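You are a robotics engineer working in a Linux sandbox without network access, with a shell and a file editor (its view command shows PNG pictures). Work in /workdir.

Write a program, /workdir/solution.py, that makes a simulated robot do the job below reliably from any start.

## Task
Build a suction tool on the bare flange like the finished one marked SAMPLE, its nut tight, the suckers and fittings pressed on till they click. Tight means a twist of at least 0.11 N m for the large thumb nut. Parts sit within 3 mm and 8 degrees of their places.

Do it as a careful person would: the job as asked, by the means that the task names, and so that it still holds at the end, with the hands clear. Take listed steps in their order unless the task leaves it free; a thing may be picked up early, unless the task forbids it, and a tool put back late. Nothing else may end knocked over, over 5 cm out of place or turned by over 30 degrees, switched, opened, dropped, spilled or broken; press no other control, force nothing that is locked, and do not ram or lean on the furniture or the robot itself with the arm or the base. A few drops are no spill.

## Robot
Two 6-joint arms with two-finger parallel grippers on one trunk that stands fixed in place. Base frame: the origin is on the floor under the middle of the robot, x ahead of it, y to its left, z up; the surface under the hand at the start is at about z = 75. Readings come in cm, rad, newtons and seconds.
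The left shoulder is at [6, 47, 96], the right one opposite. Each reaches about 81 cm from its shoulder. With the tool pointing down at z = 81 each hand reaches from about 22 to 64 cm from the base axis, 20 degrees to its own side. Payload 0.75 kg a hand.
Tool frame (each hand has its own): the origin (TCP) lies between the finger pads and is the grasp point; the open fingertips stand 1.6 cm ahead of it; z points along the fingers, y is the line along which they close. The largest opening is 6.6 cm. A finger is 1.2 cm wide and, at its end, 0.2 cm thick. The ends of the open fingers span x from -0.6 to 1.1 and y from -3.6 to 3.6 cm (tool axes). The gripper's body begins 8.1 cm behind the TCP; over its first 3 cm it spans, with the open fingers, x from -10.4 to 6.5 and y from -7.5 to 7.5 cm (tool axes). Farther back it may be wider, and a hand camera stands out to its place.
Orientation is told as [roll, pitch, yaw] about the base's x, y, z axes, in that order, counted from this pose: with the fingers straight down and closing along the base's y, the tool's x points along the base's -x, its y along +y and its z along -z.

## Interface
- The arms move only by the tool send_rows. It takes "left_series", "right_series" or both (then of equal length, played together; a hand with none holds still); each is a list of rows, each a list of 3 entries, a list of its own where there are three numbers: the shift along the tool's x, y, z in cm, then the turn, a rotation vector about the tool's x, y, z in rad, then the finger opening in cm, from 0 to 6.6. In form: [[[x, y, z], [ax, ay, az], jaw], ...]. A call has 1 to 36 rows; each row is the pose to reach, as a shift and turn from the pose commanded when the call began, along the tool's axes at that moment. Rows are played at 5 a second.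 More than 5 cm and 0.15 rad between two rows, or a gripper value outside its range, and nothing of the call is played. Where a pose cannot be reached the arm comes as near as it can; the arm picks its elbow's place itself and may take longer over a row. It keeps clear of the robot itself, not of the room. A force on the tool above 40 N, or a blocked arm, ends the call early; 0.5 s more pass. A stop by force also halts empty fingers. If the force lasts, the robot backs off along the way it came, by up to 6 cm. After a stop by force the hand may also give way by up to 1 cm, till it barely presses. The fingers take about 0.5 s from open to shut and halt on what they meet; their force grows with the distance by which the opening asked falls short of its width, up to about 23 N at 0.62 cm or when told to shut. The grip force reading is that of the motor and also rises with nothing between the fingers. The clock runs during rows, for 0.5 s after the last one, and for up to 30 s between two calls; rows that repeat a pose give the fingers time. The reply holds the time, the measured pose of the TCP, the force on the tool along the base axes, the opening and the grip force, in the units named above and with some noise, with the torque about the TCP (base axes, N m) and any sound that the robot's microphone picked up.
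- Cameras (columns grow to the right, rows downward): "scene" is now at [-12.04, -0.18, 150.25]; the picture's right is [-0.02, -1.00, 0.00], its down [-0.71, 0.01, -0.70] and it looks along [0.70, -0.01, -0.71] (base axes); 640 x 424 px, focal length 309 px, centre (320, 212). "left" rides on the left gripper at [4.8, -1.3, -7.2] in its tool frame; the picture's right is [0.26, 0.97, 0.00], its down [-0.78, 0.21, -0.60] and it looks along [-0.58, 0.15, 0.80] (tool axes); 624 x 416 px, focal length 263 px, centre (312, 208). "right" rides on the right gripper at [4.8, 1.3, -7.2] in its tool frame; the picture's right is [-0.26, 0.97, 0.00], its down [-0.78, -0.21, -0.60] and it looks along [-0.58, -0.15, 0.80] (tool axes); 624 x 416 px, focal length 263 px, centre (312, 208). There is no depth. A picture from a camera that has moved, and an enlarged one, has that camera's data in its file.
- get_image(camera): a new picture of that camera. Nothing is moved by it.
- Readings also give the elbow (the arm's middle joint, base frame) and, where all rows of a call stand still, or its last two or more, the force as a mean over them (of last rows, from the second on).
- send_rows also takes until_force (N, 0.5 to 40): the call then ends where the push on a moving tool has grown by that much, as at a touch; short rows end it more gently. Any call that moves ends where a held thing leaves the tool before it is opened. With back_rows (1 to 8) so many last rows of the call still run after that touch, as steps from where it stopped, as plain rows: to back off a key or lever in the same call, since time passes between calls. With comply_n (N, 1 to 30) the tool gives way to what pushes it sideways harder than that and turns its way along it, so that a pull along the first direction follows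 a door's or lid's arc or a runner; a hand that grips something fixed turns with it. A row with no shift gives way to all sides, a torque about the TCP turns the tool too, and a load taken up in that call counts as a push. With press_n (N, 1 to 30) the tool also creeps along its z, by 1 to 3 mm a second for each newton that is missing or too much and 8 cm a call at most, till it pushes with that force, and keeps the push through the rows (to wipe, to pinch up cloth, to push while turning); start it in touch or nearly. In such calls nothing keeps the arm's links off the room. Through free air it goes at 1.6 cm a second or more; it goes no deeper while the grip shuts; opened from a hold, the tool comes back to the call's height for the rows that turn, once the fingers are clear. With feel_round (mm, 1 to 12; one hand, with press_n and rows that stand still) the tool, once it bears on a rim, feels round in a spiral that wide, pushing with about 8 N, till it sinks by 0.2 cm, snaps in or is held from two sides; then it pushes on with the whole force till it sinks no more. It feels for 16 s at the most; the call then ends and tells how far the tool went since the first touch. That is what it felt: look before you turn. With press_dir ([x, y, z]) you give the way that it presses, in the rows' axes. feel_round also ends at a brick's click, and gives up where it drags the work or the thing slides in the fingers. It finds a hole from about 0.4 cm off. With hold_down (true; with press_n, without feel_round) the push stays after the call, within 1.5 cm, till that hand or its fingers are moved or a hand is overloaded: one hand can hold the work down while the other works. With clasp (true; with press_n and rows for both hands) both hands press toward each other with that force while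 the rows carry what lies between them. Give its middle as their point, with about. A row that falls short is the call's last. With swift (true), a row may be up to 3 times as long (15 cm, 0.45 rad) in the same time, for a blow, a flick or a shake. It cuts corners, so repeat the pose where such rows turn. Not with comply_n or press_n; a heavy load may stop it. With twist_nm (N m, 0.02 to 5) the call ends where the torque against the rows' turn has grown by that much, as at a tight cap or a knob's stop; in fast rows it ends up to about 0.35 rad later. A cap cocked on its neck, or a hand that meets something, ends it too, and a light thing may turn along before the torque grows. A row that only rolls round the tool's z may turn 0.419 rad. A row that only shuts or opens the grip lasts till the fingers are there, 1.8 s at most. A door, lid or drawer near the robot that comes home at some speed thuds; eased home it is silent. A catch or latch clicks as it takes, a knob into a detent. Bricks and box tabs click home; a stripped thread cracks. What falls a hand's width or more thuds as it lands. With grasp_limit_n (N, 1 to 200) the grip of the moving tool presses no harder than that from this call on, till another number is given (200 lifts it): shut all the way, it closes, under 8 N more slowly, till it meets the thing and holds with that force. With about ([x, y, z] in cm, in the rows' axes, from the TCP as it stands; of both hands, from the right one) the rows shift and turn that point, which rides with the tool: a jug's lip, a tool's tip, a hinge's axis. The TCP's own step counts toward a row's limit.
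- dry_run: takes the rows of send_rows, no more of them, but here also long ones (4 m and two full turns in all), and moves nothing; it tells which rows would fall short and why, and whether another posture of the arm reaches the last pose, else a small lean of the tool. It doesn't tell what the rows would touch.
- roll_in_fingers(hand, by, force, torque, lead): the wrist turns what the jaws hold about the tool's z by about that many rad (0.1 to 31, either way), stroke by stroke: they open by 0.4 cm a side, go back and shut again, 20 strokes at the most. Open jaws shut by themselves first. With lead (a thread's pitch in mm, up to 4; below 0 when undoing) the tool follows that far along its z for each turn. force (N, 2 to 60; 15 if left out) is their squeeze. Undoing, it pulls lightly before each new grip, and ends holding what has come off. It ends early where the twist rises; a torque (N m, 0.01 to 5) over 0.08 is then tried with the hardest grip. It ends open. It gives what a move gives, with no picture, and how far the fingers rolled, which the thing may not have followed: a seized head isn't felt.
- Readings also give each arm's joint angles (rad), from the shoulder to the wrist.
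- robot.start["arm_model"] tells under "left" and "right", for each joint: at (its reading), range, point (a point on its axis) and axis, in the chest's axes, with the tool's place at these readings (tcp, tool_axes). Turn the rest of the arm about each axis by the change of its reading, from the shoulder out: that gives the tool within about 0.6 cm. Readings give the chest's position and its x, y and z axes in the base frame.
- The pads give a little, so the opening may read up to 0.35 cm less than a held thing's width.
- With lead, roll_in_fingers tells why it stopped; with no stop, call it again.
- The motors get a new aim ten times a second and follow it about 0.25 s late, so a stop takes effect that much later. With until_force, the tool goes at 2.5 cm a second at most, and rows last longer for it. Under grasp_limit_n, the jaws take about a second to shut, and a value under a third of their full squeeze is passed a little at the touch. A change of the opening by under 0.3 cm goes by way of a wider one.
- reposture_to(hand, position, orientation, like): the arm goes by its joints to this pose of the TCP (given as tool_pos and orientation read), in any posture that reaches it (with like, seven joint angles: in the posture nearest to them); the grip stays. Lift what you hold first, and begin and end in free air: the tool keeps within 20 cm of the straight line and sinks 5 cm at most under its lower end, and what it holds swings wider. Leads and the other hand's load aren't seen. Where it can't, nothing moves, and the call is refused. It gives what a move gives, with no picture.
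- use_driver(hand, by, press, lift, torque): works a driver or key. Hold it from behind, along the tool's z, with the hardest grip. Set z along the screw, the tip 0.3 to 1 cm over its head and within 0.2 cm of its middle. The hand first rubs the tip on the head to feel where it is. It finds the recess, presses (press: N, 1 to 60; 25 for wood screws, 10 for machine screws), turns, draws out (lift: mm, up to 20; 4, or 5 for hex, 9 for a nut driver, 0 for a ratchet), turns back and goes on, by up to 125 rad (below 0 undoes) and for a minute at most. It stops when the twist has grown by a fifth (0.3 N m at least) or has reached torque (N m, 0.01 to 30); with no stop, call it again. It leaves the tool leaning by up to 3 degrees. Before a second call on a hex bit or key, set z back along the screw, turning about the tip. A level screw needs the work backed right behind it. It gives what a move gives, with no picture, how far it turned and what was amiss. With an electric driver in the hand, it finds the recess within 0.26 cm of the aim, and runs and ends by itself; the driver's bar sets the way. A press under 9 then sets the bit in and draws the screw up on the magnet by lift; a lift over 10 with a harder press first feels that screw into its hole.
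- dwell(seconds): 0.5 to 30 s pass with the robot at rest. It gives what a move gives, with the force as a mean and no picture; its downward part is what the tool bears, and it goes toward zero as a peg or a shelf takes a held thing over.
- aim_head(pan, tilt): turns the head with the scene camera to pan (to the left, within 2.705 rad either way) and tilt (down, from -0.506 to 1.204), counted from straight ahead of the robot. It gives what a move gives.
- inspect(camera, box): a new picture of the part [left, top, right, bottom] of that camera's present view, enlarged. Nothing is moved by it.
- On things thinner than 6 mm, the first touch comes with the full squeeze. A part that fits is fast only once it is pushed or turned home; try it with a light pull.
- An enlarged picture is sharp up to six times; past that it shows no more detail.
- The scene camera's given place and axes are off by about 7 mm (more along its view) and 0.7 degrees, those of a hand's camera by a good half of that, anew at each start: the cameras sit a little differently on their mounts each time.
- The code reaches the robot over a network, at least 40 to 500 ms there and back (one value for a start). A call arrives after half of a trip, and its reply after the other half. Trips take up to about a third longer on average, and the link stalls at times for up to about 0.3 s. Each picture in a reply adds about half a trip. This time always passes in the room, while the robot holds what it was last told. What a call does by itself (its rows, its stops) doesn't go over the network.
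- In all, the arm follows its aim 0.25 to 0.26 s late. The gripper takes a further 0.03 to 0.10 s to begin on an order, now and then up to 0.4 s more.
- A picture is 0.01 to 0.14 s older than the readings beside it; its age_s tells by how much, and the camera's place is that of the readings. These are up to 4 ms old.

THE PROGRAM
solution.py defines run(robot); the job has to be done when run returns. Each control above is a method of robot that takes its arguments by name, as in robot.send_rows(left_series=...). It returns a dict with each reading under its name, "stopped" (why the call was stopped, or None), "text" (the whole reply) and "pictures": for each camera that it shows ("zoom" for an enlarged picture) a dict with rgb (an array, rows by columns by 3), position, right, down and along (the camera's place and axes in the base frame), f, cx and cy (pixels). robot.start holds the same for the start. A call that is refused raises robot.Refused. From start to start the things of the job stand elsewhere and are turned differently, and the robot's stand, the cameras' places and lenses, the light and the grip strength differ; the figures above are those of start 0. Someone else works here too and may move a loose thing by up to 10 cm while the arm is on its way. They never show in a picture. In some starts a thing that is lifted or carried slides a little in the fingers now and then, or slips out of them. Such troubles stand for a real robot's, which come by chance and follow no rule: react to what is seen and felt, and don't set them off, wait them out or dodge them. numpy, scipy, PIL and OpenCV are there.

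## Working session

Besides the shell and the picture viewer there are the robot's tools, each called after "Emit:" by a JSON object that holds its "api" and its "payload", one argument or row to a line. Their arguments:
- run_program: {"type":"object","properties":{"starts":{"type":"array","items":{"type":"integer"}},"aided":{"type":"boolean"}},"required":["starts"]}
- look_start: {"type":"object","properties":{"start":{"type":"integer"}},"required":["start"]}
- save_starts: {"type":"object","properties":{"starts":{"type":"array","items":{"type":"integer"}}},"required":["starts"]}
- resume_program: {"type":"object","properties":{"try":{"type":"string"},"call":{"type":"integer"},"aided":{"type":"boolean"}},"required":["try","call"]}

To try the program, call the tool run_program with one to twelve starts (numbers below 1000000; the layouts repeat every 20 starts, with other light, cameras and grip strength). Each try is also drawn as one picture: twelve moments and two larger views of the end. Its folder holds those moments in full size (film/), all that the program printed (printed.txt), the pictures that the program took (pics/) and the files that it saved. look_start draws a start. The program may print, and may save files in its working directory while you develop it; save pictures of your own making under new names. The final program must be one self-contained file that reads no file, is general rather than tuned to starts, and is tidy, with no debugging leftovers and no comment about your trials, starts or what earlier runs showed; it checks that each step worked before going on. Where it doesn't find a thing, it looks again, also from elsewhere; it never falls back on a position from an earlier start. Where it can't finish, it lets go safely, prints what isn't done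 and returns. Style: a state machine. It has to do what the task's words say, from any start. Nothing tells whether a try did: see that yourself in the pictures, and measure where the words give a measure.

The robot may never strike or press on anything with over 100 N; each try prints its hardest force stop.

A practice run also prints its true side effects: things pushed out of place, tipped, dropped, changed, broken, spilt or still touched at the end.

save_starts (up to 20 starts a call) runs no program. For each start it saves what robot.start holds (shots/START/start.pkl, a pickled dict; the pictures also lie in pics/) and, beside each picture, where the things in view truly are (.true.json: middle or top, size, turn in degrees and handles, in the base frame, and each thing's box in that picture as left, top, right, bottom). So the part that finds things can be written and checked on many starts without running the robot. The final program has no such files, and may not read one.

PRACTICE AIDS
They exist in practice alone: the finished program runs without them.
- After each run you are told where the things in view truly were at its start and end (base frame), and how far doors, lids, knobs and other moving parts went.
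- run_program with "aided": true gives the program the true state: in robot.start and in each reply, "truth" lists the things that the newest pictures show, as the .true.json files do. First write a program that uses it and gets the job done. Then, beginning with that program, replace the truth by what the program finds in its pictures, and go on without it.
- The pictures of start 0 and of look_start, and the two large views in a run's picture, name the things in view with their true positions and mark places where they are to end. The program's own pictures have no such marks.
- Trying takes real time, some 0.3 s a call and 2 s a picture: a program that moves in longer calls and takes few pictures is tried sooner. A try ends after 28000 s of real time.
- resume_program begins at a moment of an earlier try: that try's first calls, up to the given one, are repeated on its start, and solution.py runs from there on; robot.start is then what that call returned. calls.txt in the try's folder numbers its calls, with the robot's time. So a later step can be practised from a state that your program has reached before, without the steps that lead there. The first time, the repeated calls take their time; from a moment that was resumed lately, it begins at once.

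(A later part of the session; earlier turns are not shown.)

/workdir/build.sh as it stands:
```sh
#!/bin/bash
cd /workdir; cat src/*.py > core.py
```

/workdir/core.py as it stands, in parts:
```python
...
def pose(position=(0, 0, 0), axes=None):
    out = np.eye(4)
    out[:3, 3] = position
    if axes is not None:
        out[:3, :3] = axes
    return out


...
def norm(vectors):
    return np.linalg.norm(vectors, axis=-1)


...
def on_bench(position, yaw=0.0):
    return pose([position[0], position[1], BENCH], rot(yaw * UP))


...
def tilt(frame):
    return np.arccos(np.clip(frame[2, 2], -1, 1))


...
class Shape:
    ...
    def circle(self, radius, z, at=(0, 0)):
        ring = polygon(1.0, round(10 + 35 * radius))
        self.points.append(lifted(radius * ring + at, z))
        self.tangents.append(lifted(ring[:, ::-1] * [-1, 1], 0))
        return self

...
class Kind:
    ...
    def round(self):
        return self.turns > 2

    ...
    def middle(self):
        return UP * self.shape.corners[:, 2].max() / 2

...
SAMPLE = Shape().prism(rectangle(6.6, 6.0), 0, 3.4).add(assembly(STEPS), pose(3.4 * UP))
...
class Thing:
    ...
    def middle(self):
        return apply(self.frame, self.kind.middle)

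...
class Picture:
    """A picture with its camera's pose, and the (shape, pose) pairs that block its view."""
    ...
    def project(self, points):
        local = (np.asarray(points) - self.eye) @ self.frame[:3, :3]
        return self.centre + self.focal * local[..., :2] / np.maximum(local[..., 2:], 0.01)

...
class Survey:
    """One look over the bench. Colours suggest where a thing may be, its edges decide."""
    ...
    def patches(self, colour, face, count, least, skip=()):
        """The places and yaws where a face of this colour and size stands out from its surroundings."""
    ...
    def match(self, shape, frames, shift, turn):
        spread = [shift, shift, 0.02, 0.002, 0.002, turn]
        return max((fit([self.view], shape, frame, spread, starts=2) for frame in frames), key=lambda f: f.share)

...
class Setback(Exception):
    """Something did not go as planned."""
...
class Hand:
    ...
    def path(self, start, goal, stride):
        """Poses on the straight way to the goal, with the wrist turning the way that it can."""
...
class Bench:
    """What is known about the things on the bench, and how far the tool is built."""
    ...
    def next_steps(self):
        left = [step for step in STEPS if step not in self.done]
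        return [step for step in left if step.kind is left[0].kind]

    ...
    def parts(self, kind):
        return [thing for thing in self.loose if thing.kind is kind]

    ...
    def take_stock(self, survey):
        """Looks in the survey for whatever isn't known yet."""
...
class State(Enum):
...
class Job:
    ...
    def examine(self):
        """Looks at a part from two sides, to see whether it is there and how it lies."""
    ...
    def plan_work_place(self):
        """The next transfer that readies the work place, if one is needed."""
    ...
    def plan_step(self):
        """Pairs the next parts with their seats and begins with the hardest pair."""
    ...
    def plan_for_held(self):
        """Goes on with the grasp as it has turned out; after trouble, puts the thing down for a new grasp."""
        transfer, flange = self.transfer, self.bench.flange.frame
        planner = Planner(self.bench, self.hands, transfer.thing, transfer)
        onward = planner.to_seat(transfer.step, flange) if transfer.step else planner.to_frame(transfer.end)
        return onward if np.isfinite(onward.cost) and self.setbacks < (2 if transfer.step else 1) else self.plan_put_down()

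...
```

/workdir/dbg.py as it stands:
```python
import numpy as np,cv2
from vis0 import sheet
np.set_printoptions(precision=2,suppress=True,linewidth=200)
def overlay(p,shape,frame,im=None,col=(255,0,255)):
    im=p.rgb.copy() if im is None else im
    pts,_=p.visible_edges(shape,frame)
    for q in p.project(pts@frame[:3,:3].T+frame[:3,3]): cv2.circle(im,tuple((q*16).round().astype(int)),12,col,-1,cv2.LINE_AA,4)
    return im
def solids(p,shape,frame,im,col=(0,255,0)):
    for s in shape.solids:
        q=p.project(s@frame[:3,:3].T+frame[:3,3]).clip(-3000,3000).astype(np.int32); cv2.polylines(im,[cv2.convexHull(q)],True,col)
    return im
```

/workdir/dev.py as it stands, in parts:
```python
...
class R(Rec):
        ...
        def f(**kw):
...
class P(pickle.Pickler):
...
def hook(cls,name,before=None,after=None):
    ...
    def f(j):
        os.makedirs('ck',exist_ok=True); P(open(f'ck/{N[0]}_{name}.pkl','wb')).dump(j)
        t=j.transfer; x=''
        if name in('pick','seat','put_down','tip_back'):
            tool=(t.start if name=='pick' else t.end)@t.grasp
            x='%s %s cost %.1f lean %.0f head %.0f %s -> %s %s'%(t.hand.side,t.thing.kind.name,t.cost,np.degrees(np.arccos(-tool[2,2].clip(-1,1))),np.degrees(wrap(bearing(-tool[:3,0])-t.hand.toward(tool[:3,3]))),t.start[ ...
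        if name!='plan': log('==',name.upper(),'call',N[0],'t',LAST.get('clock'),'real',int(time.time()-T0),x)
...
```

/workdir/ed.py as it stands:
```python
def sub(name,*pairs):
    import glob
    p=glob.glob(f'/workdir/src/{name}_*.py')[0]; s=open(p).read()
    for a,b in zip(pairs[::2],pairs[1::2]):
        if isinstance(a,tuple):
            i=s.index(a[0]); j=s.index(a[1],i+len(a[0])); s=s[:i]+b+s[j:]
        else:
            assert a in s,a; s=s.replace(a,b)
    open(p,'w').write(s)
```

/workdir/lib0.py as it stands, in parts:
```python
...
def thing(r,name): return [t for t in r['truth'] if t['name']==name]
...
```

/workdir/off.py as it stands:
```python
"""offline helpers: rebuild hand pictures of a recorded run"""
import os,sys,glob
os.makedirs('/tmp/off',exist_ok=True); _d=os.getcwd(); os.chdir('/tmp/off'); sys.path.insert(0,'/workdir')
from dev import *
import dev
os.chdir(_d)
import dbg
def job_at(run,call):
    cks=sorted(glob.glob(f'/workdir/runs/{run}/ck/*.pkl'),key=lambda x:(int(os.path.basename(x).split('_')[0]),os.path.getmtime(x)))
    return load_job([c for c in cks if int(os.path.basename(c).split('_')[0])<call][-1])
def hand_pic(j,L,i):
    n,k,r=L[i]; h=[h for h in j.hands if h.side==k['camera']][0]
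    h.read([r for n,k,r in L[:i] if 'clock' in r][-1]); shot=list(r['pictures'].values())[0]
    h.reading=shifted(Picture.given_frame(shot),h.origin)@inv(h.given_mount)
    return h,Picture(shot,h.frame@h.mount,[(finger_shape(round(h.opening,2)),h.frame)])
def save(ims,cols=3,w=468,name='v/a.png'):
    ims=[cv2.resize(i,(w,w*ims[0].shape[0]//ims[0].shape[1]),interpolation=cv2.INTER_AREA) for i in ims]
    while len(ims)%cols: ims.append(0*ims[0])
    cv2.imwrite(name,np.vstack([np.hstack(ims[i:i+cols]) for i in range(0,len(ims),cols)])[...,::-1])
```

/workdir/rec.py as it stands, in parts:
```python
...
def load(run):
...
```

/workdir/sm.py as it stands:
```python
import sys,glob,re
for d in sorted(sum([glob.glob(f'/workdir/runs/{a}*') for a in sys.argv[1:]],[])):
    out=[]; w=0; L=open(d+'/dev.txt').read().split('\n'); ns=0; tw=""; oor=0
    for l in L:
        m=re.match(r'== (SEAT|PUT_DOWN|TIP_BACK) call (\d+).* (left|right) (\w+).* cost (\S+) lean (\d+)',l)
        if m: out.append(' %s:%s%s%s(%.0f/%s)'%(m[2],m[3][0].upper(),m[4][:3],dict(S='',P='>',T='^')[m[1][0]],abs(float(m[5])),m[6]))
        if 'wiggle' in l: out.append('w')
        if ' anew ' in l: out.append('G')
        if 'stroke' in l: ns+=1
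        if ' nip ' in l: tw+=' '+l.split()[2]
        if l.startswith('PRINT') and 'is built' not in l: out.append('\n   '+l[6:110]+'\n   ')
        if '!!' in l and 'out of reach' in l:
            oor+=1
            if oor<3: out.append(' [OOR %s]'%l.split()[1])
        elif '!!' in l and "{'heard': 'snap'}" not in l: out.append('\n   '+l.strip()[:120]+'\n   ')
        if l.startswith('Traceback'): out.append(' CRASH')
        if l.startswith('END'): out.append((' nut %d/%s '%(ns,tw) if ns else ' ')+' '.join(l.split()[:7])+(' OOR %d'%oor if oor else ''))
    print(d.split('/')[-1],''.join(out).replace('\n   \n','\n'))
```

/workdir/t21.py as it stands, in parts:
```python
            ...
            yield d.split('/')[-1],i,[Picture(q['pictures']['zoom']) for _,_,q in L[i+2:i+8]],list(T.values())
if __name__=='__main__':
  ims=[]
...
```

View /workdir/v/a.png

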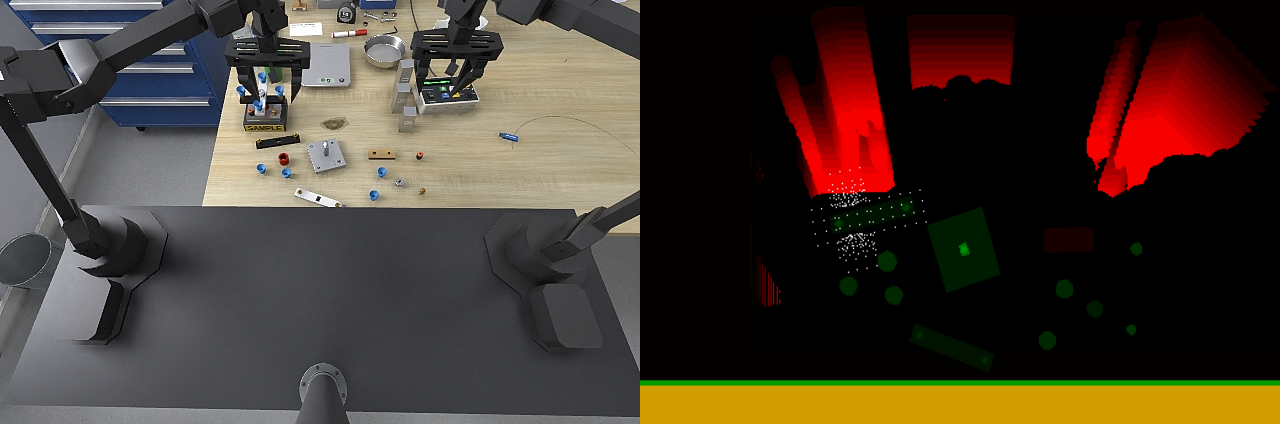

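```bash
cd /workdir && cat > t28.py <<'EOF'
from off import *
def surveys(run):
    L=rec.load(run); sh=[r['pictures']['zoom'] for n,k,r in L if n=='inspect' and k['camera']=='scene']
    return [sh[i:i+6] for i in range(0,len(sh),6)]
if __name__=='__main__':
  ims=[]
  for run in sys.argv[1:]:
    s=Survey([Picture(x) for x in surveys('/workdir/runs/'+run)[0]])
    for label,yaw in s.patches("yellow",(5.5,1.2,1.7),3,0.02):
        frame=on_bench(label,yaw-np.pi)@pose(SAMPLE_LABEL*[-1,-1,0]); f=s.match(SAMPLE,[frame],.6,.08); print(label,yaw,f.share,f.matched)
    print([len(list(s.patches("yellow",(5.5,1.2,1.7),3,t))) for t in (.1,.15,.2,.25,.3,.4)])
    ims+=[s.view.rgb[100:500,200:800],np.uint8(np.dstack([s.colours['yellow'],s.bare*.4,s.colours['blue']])*255)[40:200,80:320]]
  save(ims,2,600)
EOF
python3 t28.py 027_start920001 027_start920006
```

```text
[47.67 20.42 76.7 ] 1.5707963267948966 0.7160913904782835 1113.522112193731
[48.26 11.82 76.7 ] 1.7016960206944713 0.1420860906040235 220.94387088925654
[ 59.01 -44.65  76.7 ] 0.2617993877991494 0.15393668203680763 55.725078897324366
[3, 2, 1, 0, 0, 0]
[52.95 24.52 76.7 ] 1.5707963267948966 0.4859161954187107 699.7193214029434
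[ 71.12 -40.35  76.7 ] 1.4398966328953218 0.5157697287766265 60.86082799564193
[53.53 33.12 76.7 ] 1.4398966328953218 0.11842725491726108 164.14017531532386
[3, 3, 2, 1, 0, 0]
```

View /workdir/v/a.png

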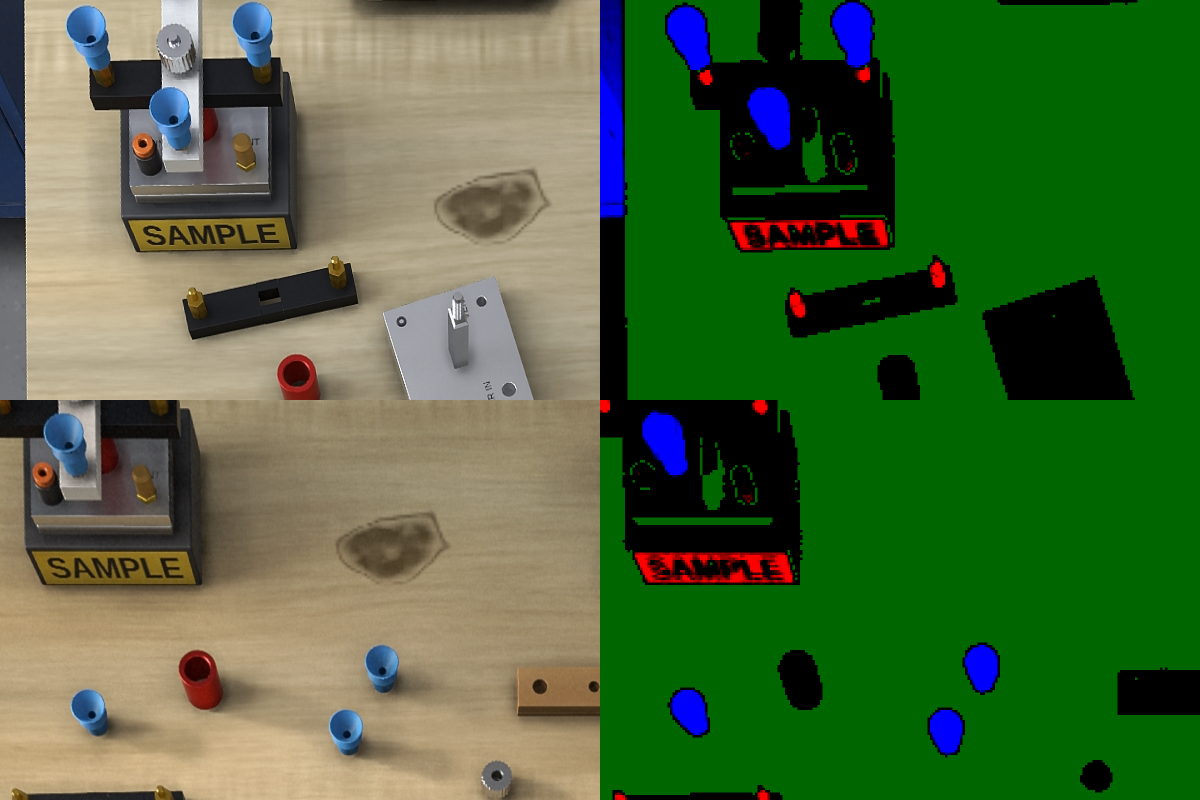

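```bash
cd /workdir && python3 -c "
from ed import sub
sub('d','SAMPLE_LABEL[2]), 2, 0.25)','SAMPLE_LABEL[2]), 4, 0.04)')" && ./build.sh && cat > t29.py <<'EOF'
from t28 import *
import collections
os.makedirs('/workdir/v/sv',exist_ok=True)
for run in sorted(glob.glob('/workdir/runs/01[7-9]*')+glob.glob('/workdir/runs/0[2-9]*')):
    f='/workdir/v/sv/'+run.split('start')[-1]+'.pkl'
    if os.path.exists(f): continue
    try:
        L=rec.load(run); idx=[i for i,(n,k,r) in enumerate(L) if n=='inspect' and k['camera']=='scene'][:6]
        if len(idx)<6 or idx[0]>8 or L[0][2]['clock']>0: continue
        T=[r['truth'] for n,k,r in L[:idx[0]] if n=='get_image'][-1]
        pickle.dump(([L[i][2]['pictures']['zoom'] for i in idx],T),open(f,'wb'))
    except Exception as e: pass
S=collections.defaultdict(list); mm=cv2.minMaxLoc; last=[0]
def my(x): r=mm(x); last[0]=r[1]; return r
cv2.minMaxLoc=my
def pa(r,s,k,*a):
    ts=[t for t in T if NAMES[k.name] in t['name']]; real=min([norm((np.array(t['centre'])-r[1].middle)[:2]) for t in ts]+[9])<3.2
    S[k.name,real].append((round(last[0],2),round(float(r[0]),2),n))
hook(Survey,'part_at',after=pa)
hook(Survey,'match',after=lambda r,s,shape,*a:S['sample' if shape is SAMPLE else 'flange',True].append((round(last[0],2),round(float(r.share),2),n)) if shape is SAMPLE or a[1]==.1 else 0)
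for f in sorted(glob.glob('/workdir/v/sv/*')):
    sh,T=pickle.load(open(f,'rb')); n=os.path.basename(f)[:-4]; b=Bench(); b.take_stock(Survey([Picture(x) for x in sh]))
    if b.sample is None or b.flange is None or len(b.loose)<10 or any(t.doubtful for t in b.loose): print(n,b.sample is not None,len(b.loose),[t.kind.name for t in b.loose if t.doubtful])
for (k,real),v in sorted(S.items()):
    print(k,real,len(v),'patch',[x[0] for x in sorted(v)[:4]] if real else '','score',[x[1:] for x in sorted(v,key=lambda x:x[1]*(1 if real else -1))[:4]])
EOF
time python3 t29.py
```

```text
4 True 10 ['white cross arm']
930009 True 10 ['white cross arm']
black cross arm True 44 patch [0.59, 0.64, 0.66, 0.67] score [(0.56, '2'), (0.57, '34'), (0.58, '15'), (0.58, '920006')]
flange True 44 patch [0.9, 0.94, 0.95, 0.96] score [(0.62, '34'), (0.66, '4'), (0.67, '32'), (0.68, '930009')]
hose fitting True 44 patch [0.29, 0.37, 0.45, 0.61] score [(0.62, '920006'), (0.66, '0'), (0.67, '16'), (0.67, '900002')]
red collar True 44 patch [0.68, 0.74, 0.74, 0.75] score [(0.57, '920006'), (0.59, '0'), (0.59, '15'), (0.62, '16')]
sample True 44 patch [0.22, 0.25, 0.25, 0.25] score [(0.49, '2'), (0.49, '920006'), (0.5, '910005'), (0.51, '0')]
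silencer False 7 patch  score [(0.82, '31'), (0.76, '920004'), (0.75, '4'), (0.71, '39')]
silencer True 37 patch [0.73, 0.75, 0.76, 0.77] score [(0.65, '15'), (0.67, '920006'), (0.68, '30'), (0.7, '11')]
sucker False 5 patch  score [(0.44, '900002'), (0.36, '4'), (0.33, '920004'), (0.26, '4')]
sucker True 178 patch [0.26, 0.26, 0.57, 0.58] score [(0.4, '920004'), (0.41, '4'), (0.41, '920004'), (0.51, '4')]
thumb nut False 2 patch  score [(0.4, '920004'), (0.3, '4')]
thumb nut True 44 patch [0.64, 0.72, 0.75, 0.8] score [(0.74, '0'), (0.79, '900000'), (0.8, '16'), (0.8, '32')]
white cross arm True 44 patch [0.77, 0.8, 0.84, 0.85] score [(0.56, '920006'), (0.57, '17'), (0.58, '0'), (0.59, '34')]
real	4m22.102s
user	4m21.476s
sys	0m0.500s
```

```bash
cd /workdir && cat > t30.py <<'EOF'
from t28 import *
ims=[]
hook(Survey,'part_at',after=lambda r,s,k,*a:print(k.name[:5],r[1].middle[:2].round(1),round(float(r[0]),2),int(np.degrees(tilt(r[1].frame))),end=' | ') if k in(SUCKER,WHITE_ARM,NUT) else 0)
for n in sys.argv[1:]:
    sh,T=pickle.load(open(f'/workdir/v/sv/{n}.pkl','rb')); b=Bench(); s=Survey([Picture(x) for x in sh]); b.take_stock(s); print()
    im=s.view.rgb.copy()
    for t in b.loose:
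        for p in s.view.project(t.corners): cv2.circle(im,np.int32(p),1,(0,255,0),-1)
    ims.append(im[250:730,230:1070])
save(ims,2,700)
EOF
python3 t30.py 920004 900002
```

```text
white [ 26.1 -15. ] 0.72 0 | sucke [33.5 -5.1] 0.81 0 | sucke [28.  21.8] 0.78 0 | sucke [45.7 18.6] 0.75 0 | sucke [22.3  6.4] 0.41 0 | sucke [ 46.1 -45.5] 0.24 0 | sucke [ 45.2 -48.6] 0.33 73 | sucke [47.1 18.8] 0.4 73 | thumb [72.3 30. ] 0.4 90 | thumb [23.3  0.8] 0.9 0 | 
white [34.3 -2.5] 0.67 0 | sucke [ 32.6 -23.7] 0.71 0 | sucke [ 37.  -15.3] 0.74 0 | sucke [24.6 15.2] 0.73 0 | sucke [ 50.9 -50.8] 0.44 73 | sucke [32.4 16.1] 0.75 0 | thumb [28.4 -6.7] 0.84 0 | 
```

View /workdir/v/a.png

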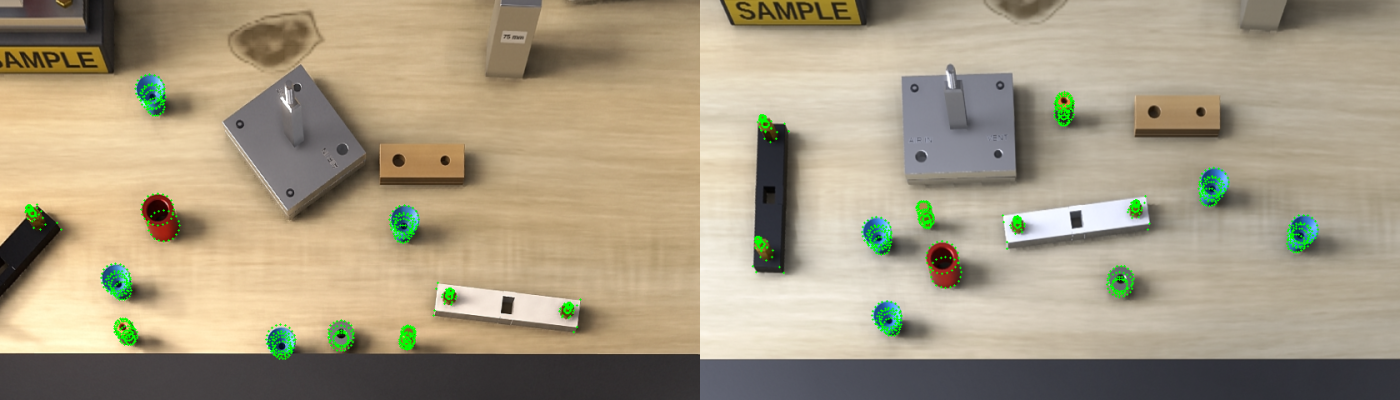

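Emit:
{"api": "run_program", "payload": {
  "starts": [920001,920006,920012],
  "aided": true
}}

```text
start 920001: the program ran to its end; ended at 1752 s after 1109 calls; force stops 0; side effects: none; picture: runs/028_start920001/film.png
truly, at the start (base frame, cm): bare tool flange middle [38.6, -0.3, 78.9], turned 17.0 degrees; red collar middle [37.0, 12.3, 76.2], turned -177.0 degrees; black cross arm middle [44.1, 14.6, 76.6], turned 101.0 degrees; white cross arm middle [23.9, 1.8, 76.1], turned -110.0 degrees; large thumb nut middle [29.4, -21.3, 75.7], turned 166.0 degrees; black hose fitting middle [38.3, -28.0, 76.2], turned -63.0 degrees; brass silencer middle [26.2, -27.1, 76.3], turned -22.0 degrees; blue sucker middle [33.5, 18.5, 76.1], turned 143.0 degrees; blue sucker middle [32.0, 11.1, 76.1], turned -174.0 degrees; blue sucker middle [24.8, -13.6, 76.1], turned -31.0 degrees; blue sucker middle [32.5, -16.4, 76.1], turned 20.0 degrees; small wooden holder middle [39.5, -17.0, 75.5], turned -90.0 degrees; short test block middle [50.0, -25.0, 78.7], turned -93.0 degrees; middle test block middle [58.0, -23.5, 79.5], turned -88.0 degrees; power switch middle [59.2, -33.2, 79.8], turned to 20.0 degrees (shut 0.0, open 20.0); down button middle [58.7, -37.7, 79.8], slid to -0.0 (shut 0.0, open 0.3)
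truly, at the end (base frame, cm): bare tool flange middle [38.6, -0.3, 78.9], turned 17.0 degrees; red collar middle [37.0, 12.3, 76.2], turned -177.0 degrees; black cross arm middle [38.7, 24.2, 76.6], turned -179.0 degrees; white cross arm middle [30.1, -7.1, 76.1], turned -68.0 degrees; large thumb nut middle [29.4, -21.3, 75.7], turned 166.0 degrees; black hose fitting middle [38.3, -28.0, 76.2], turned -63.0 degrees; brass silencer middle [26.2, -27.1, 76.3], turned -22.0 degrees; blue sucker middle [33.5, 18.5, 76.1], turned 143.0 degrees; blue sucker middle [32.0, 11.1, 76.1], turned -174.0 degrees; blue sucker middle [24.8, -13.6, 76.1], turned -31.0 degrees; blue sucker middle [32.5, -16.4, 76.1], turned 20.0 degrees; usb stick middle [46.4, -56.7, 75.4], turned -20.0 degrees; short test block middle [50.0, -25.0, 78.7], turned -93.0 degrees; speed dial middle [59.2, -45.3, 80.4], turned to 70.0 degrees (shut 0.0, open 70.0); down button middle [58.7, -37.7, 79.8], slid to -0.0 (shut 0.0, open 0.3); probe button middle [59.1, -41.0, 79.8], slid to -0.0 (shut 0.0, open 0.3)
truly, parts that move: power switch turns from 0 (shut) to 20 (open) degrees: 20 at the start, 20 to 20 on the way, 20 at the end; down button slides from 0 (shut) to 3 (open) mm: -0 at the start, -0 to -0 on the way, -0 at the end; speed dial turns from 0 (shut) to 70 (open) degrees: 70 at the start, 70 to 70 on the way, 70 at the end; probe button slides from 0 (shut) to 3 (open) mm: -0 at the start, -0 to -0 on the way, -0 at the end; parts scale tare button slides from 0 (shut) to 2 (open) mm: -0 at the start, -0 to -0 on the way, -0 at the end

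start 920006: the program ran to its end; ended at 521 s after 258 calls; force stops 0; side effects: none; picture: runs/028_start920006/film.png
truly, at the start (base frame, cm): bare tool flange middle [28.6, 2.7, 78.9], turned 7.0 degrees; red collar middle [44.9, 17.5, 76.2], turned -3.0 degrees; black cross arm middle [34.8, 25.9, 76.6], turned 91.0 degrees; white cross arm middle [33.3, -18.2, 76.1], turned 107.0 degrees; large thumb nut middle [37.1, -6.2, 75.7], turned 130.0 degrees; black hose fitting middle [31.6, -6.7, 76.2], turned -137.0 degrees; brass silencer middle [43.1, -22.4, 76.3], turned -169.0 degrees; blue sucker middle [42.2, 26.2, 76.1], turned 33.0 degrees; blue sucker middle [25.6, 17.1, 76.1], turned 77.0 degrees; blue sucker middle [45.7, 2.9, 76.1], turned -61.0 degrees; blue sucker middle [40.6, 5.8, 76.1], turned 105.0 degrees; small wooden holder middle [44.5, -12.0, 75.5], turned -90.0 degrees; short test block middle [55.0, -20.0, 78.7], turned -93.0 degrees
truly, at the end (base frame, cm): bare tool flange middle [27.9, 1.8, 78.9], turned 7.0 degrees; red collar middle [44.9, 17.5, 76.2], turned -3.0 degrees; black cross arm middle [35.6, 11.1, 76.6], turned 158.0 degrees; white cross arm middle [36.1, -29.3, 76.1], turned -161.0 degrees; large thumb nut middle [37.1, -6.2, 75.7], turned 130.0 degrees; black hose fitting middle [31.6, -6.7, 76.2], turned -137.0 degrees; brass silencer middle [43.1, -22.4, 76.3], turned -169.0 degrees; blue sucker middle [42.2, 26.2, 76.1], turned 33.0 degrees; blue sucker middle [25.6, 17.1, 76.1], turned 77.0 degrees; blue sucker middle [45.7, 2.9, 76.1], turned -61.0 degrees; blue sucker middle [35.8, 0.1, 76.0], turned -83.0 degrees; usb stick middle [51.4, -51.7, 75.4], turned -20.0 degrees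; speed dial middle [64.2, -40.3, 80.4], turned to 70.0 degrees (shut 0.0, open 70.0); probe button middle [64.1, -36.0, 79.8], slid to -0.0 (shut 0.0, open 0.3); short test block middle [55.0, -20.0, 78.7], turned -93.0 degrees; down button middle [63.7, -32.7, 79.8], slid to -0.0 (shut 0.0, open 0.3)
truly, parts that move: speed dial turns from 0 (shut) to 70 (open) degrees: 70 at the start, 70 to 70 on the way, 70 at the end; probe button slides from 0 (shut) to 3 (open) mm: -0 at the start, -0 to -0 on the way, -0 at the end; down button slides from 0 (shut) to 3 (open) mm: -0 at the start, -0 to -0 on the way, -0 at the end; parts scale tare button slides from 0 (shut) to 2 (open) mm: -0 at the start, -0 to -0 on the way, -0 at the end; power switch turns from 0 (shut) to 20 (open) degrees: 20 at the start, 20 to 20 on the way, 20 at the end

start 920012: the program ran to its end; ended at 343 s after 208 calls; force stops 0; side effects: none; picture: runs/028_start920012/film.png
truly, at the start (base frame, cm): bare tool flange middle [44.2, 2.7, 78.9], turned -8.0 degrees; red collar middle [27.1, 11.2, 76.2], turned 173.0 degrees; black cross arm middle [48.6, 19.3, 76.6], turned 85.0 degrees; white cross arm middle [32.3, -26.1, 76.1], turned 98.0 degrees; large thumb nut middle [27.9, -1.8, 75.7], turned -49.0 degrees; black hose fitting middle [34.0, -4.7, 76.2], turned -118.0 degrees; brass silencer middle [38.6, -11.0, 76.3], turned 174.0 degrees; blue sucker middle [36.4, 20.7, 76.1], turned 28.0 degrees; blue sucker middle [26.7, 6.1, 76.1], turned -99.0 degrees; blue sucker middle [37.4, -16.0, 76.1], turned -85.0 degrees; blue sucker middle [30.5, -14.6, 76.1], turned 14.0 degrees; small wooden holder middle [44.5, -17.0, 75.5], turned -90.0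 degrees; short test block middle [55.0, -25.0, 78.7], turned -93.0 degrees; middle test block middle [63.0, -23.5, 79.5], turned -88.0 degrees
truly, at the end (base frame, cm): bare tool flange middle [44.2, 2.7, 78.9], turned -8.0 degrees; red collar middle [27.1, 11.2, 76.2], turned 173.0 degrees; black cross arm middle [39.2, 30.0, 76.6], turned -29.0 degrees; white cross arm middle [46.7, -6.7, 76.1], turned 25.0 degrees; large thumb nut middle [27.9, -1.8, 75.7], turned -49.0 degrees; black hose fitting middle [34.0, -4.7, 76.2], turned -118.0 degrees; brass silencer middle [38.6, -11.0, 76.3], turned 174.0 degrees; blue sucker middle [36.4, 20.7, 76.1], turned 28.0 degrees; blue sucker middle [26.7, 6.1, 76.1], turned -99.0 degrees; blue sucker middle [37.4, -16.0, 76.1], turned -85.0 degrees; blue sucker middle [30.5, -14.6, 76.1], turned 14.0 degrees; usb stick middle [51.4, -56.7, 75.4], turned -20.0 degrees; short test block middle [55.0, -25.0, 78.7], turned -93.0 degrees; small wooden holder middle [44.5, -17.0, 75.5], turned -90.0 degrees; down button middle [63.7, -37.7, 79.8], slid to -0.0 (shut 0.0, open 0.3); speed dial middle [64.2, -45.3, 80.4], turned to 70.0 degrees (shut 0.0, open 70.0)
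truly, parts that move: speed dial turns from 0 (shut) to 70 (open) degrees: 70 at the start, 70 to 70 on the way, 70 at the end; down button slides from 0 (shut) to 3 (open) mm: -0 at the start, -0 to -0 on the way, -0 at the end; parts scale tare button slides from 0 (shut) to 2 (open) mm: -0 at the start, -0 to -0 on the way, -0 at the end; power switch turns from 0 (shut) to 20 (open) degrees: 20 at the start, 20 to 20 on the way, 20 at the end
```

```bash
cd /workdir && for s in 920001 920006 920012; do python3 sm.py 028_start$s | head -26; done
```

```text
028_start920001 
   54 DROP TRUE bla [39.4, 15.3] z75.0 tilt90 yaw96.0
   67 examined PLAN [39.1  14.91] t90 [0.69 0.69 0.36] TRUE bla [39.4, 15.3] z75.0 tilt90 yaw96.0
    76:Lbla>(5/49)
   87 examined PLAN [38.45 23.8 ] t0 [0.67 0.31 0.3 ] TRUE bla [38.7, 24.2] z75.0 tilt0 yaw-179.0
   105 DROP TRUE whi [43.2, 13.3] z75.0 tilt0 yaw-41.0
   114 no room
   124 PLAN: a pose lies out of reach 
   138 examined SURVEY [37.87 23.93] t15 [0.36 0.25 0.22] TRUE whi [38.1, 24.4] z84.5 tilt15 yaw-81.0
   151 examined SURVEY [37.79 23.85] t15 [0.36 0.24 0.21] TRUE whi [38.0, 24.4] z84.5 tilt15 yaw-81.0
   164 examined SURVEY [37.69 23.96] t15 [0.36 0.23 0.21] TRUE whi [37.9, 24.5] z84.5 tilt15 yaw-81.0
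   177 examined SURVEY [37.69 23.92] t15 [0.36 0.25 0.24] TRUE whi [37.9, 24.4] z84.4 tilt15 yaw-81.0
   190 examined SURVEY [37.68 23.88] t15 [0.37 0.24 0.2 ] TRUE whi [37.9, 24.4] z84.5 tilt16 yaw-81.0
   203 examined SURVEY [37.78 23.81] t15 [0.35 0.25 0.23] TRUE whi [38.0, 24.3] z84.5 tilt15 yaw-81.0
   216 examined SURVEY [37.7  23.87] t15 [0.36 0.24 0.21] TRUE whi [38.0, 24.4] z84.4 tilt16 yaw-81.0
   229 examined SURVEY [37.68 23.95] t15 [0.35 0.32 0.24] TRUE whi [37.9, 24.5] z84.5 tilt15 yaw-81.0
   242 examined SURVEY [37.84 23.87] t15 [0.35 0.24 0.23] TRUE whi [38.1, 24.4] z84.4 tilt16 yaw-81.0
   255 examined SURVEY [37.59 23.95] t15 [0.35 0.23 0.22] TRUE whi [37.8, 24.5] z84.5 tilt16 yaw-82.0
   268 examined SURVEY [37.72 23.93] t15 [0.36 0.23 0.16] TRUE whi [38.0, 24.4] z84.4 tilt16 yaw-81.0
   281 examined SURVEY [37.73 23.96] t15 [0.34 0.23 0.2 ] TRUE whi [38.0, 24.5] z84.5 tilt16 yaw-81.0
   294 examined SURVEY [37.68 23.89] t15 [0.35 0.23 0.16] TRUE whi [37.9, 24.4] z84.4 tilt16 yaw-81.0
   307 examined SURVEY [37.78 23.83] t15 [0.35 0.24 0.23] TRUE whi [38.0, 24.4] z84.4 tilt16 yaw-81.0
   320 examined SURVEY [37.61 23.99] t15 [0.36 0.24 0.24] TRUE whi [37.8, 24.5] z84.5 tilt16 yaw-81.0
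   333 examined SURVEY [37.75 23.87] t15 [0.33 0.27 0.24] TRUE whi [38.0, 24.4] z84.3 tilt16 yaw-81.0
   346 examined SURVEY [37.78 23.84] t15 [0.34 0.22 0.18] TRUE whi [38.0, 24.4] z84.3 tilt16 yaw-81.0
   359 examined SURVEY [37.6 24. ] t15 [0.35 0.3  0.25] TRUE whi [37.8, 24.5] z84.4 tilt16 yaw-81.0
028_start920006 
   54 DROP TRUE bla [34.0, 19.3] z75.0 tilt0 yaw97.0
   81 DROP TRUE whi [31.3, -23.7] z75.0 tilt90 yaw-102.0
   94 examined PLAN [ 31.8  -21.61] t90 [0.88 0.88 0.44] TRUE whi [31.3, -23.7] z75.0 tilt90 yaw-102.0
    103:Rwhi>(3/42)
   114 examined PLAN [52.54 -3.72] t0 [0.78 0.58 0.36] TRUE whi [52.3, -6.3] z75.0 tilt0 yaw-73.0
   133 DROP TRUE bla [35.0, 8.8] z75.0 tilt90 yaw134.0
   146 examined PLAN [35.71  2.19] t74 [0.67 0.66 0.65] TRUE suc [35.8, 0.1] z74.1 tilt75 yaw-83.0
   150 examined PLAN [34.96 10.96] t90 [0.73 0.73 0.7 ] TRUE bla [35.0, 8.8] z75.0 tilt90 yaw134.0
    159:Lbla>(48/43)
   170 examined PLAN [37.62 13.12] t0 [0.66 0.65 0.43] TRUE bla [37.6, 11.0] z75.0 tilt0 yaw136.0
   189 DROP TRUE whi [36.1, -29.3] z75.0 tilt0 yaw-161.0
   202 examined PLAN [35.71  2.2 ] t74 [0.66 0.66 0.66] TRUE suc [35.8, 0.1] z74.1 tilt75 yaw-83.0
   220 DROP TRUE bla [34.3, 19.7] z75.0 tilt90 yaw121.0
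   233 examined PLAN [35.77  2.21] t74 [0.68 0.68 0.67] TRUE suc [35.8, 0.1] z74.1 tilt75 yaw-83.0
   237 examined PLAN [34.23 21.81] t90 [0.68 0.68 0.38] TRUE bla [34.3, 19.7] z75.0 tilt90 yaw121.0
    246:Lbla>(3/44)
   257 examined PLAN [35.57 13.21] t0 [0.68 0.66 0.41] TRUE bla [35.6, 11.1] z75.0 tilt0 yaw158.0
   258 Not done: hose fitting in AIR IN, silencer in VENT, red collar on the post, black cross arm on the p
    END call 258 t 521.1 real 450
028_start920012 
   54 DROP TRUE bla [44.2, 32.7] z75.0 tilt0 yaw-85.0
   82 DROP TRUE whi [40.8, -26.3] z75.0 tilt90 yaw-14.0
   95 examined PLAN [ 38.8  -26.71] t90 [0.76 0.76 0.7 ] TRUE whi [40.8, -26.3] z75.0 tilt90 yaw-14.0
    104:Rwhi>(3/41)
   115 examined PLAN [ 51.51 -12.25] t0 [0.77 0.61 0.37] TRUE whi [53.5, -11.9] z75.0 tilt0 yaw87.0
   135 DROP TRUE bla [44.6, 24.6] z75.0 tilt0 yaw-27.0
   162 DROP TRUE whi [31.2, -23.1] z74.2 tilt132 yaw31.0
   175 examined PLAN [ 29.17 -23.48] t132 [0.88 0.88 0.36] TRUE whi [31.2, -23.1] z74.2 tilt132 yaw31.0
    184:Rwhi>(3/43)
   195 examined PLAN [44.72 -7.06] t0 [0.76 0.7  0.7 ] TRUE whi [46.7, -6.7] z75.0 tilt0 yaw25.0
   198 PLAN: the black cross arm is not where it was seen 0.13/255 0.15/239
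   208 Not done: hose fitting in AIR IN, silencer in VENT, red collar on the post, black cross arm on the p
    END call 208 t 341.9 real 297
```

```bash
cd /workdir && cat > /tmp/e3.py <<'EOF'
from ed import sub
sub('g',('''        self.suspect = next((thing for thing in bench.parts''','''    def examine(self):'''),
'''        if self.holding:
            self.adopt(self.plan_for_held())
            return State.SEAT if self.transfer.step else State.PUT_DOWN
        self.suspect = next((thing for thing in bench.parts(bench.next_steps[0].kind) if thing.doubtful), None)
        if self.suspect is None:
            transfer = self.plan_work_place() or self.plan_step()
            if not transfer.thing.doubtful:
                self.adopt(transfer)
                return State.PICK
            self.suspect = transfer.thing
        return State.EXAMINE

''','''    def completed(self):''','''    def adopt(self, transfer):
        if not np.isfinite(transfer.cost):
            raise Setback(f"no hand can move the {transfer.thing.kind.name}")
        self.transfer = transfer

    def completed(self):''')
EOF
PYTHONPATH=/workdir python3 /tmp/e3.py && ./build.sh && python3 -c "import core" && rm -rf runs/028_start920001/pics runs/026_start920001/pics
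```

```text
(no output)
```

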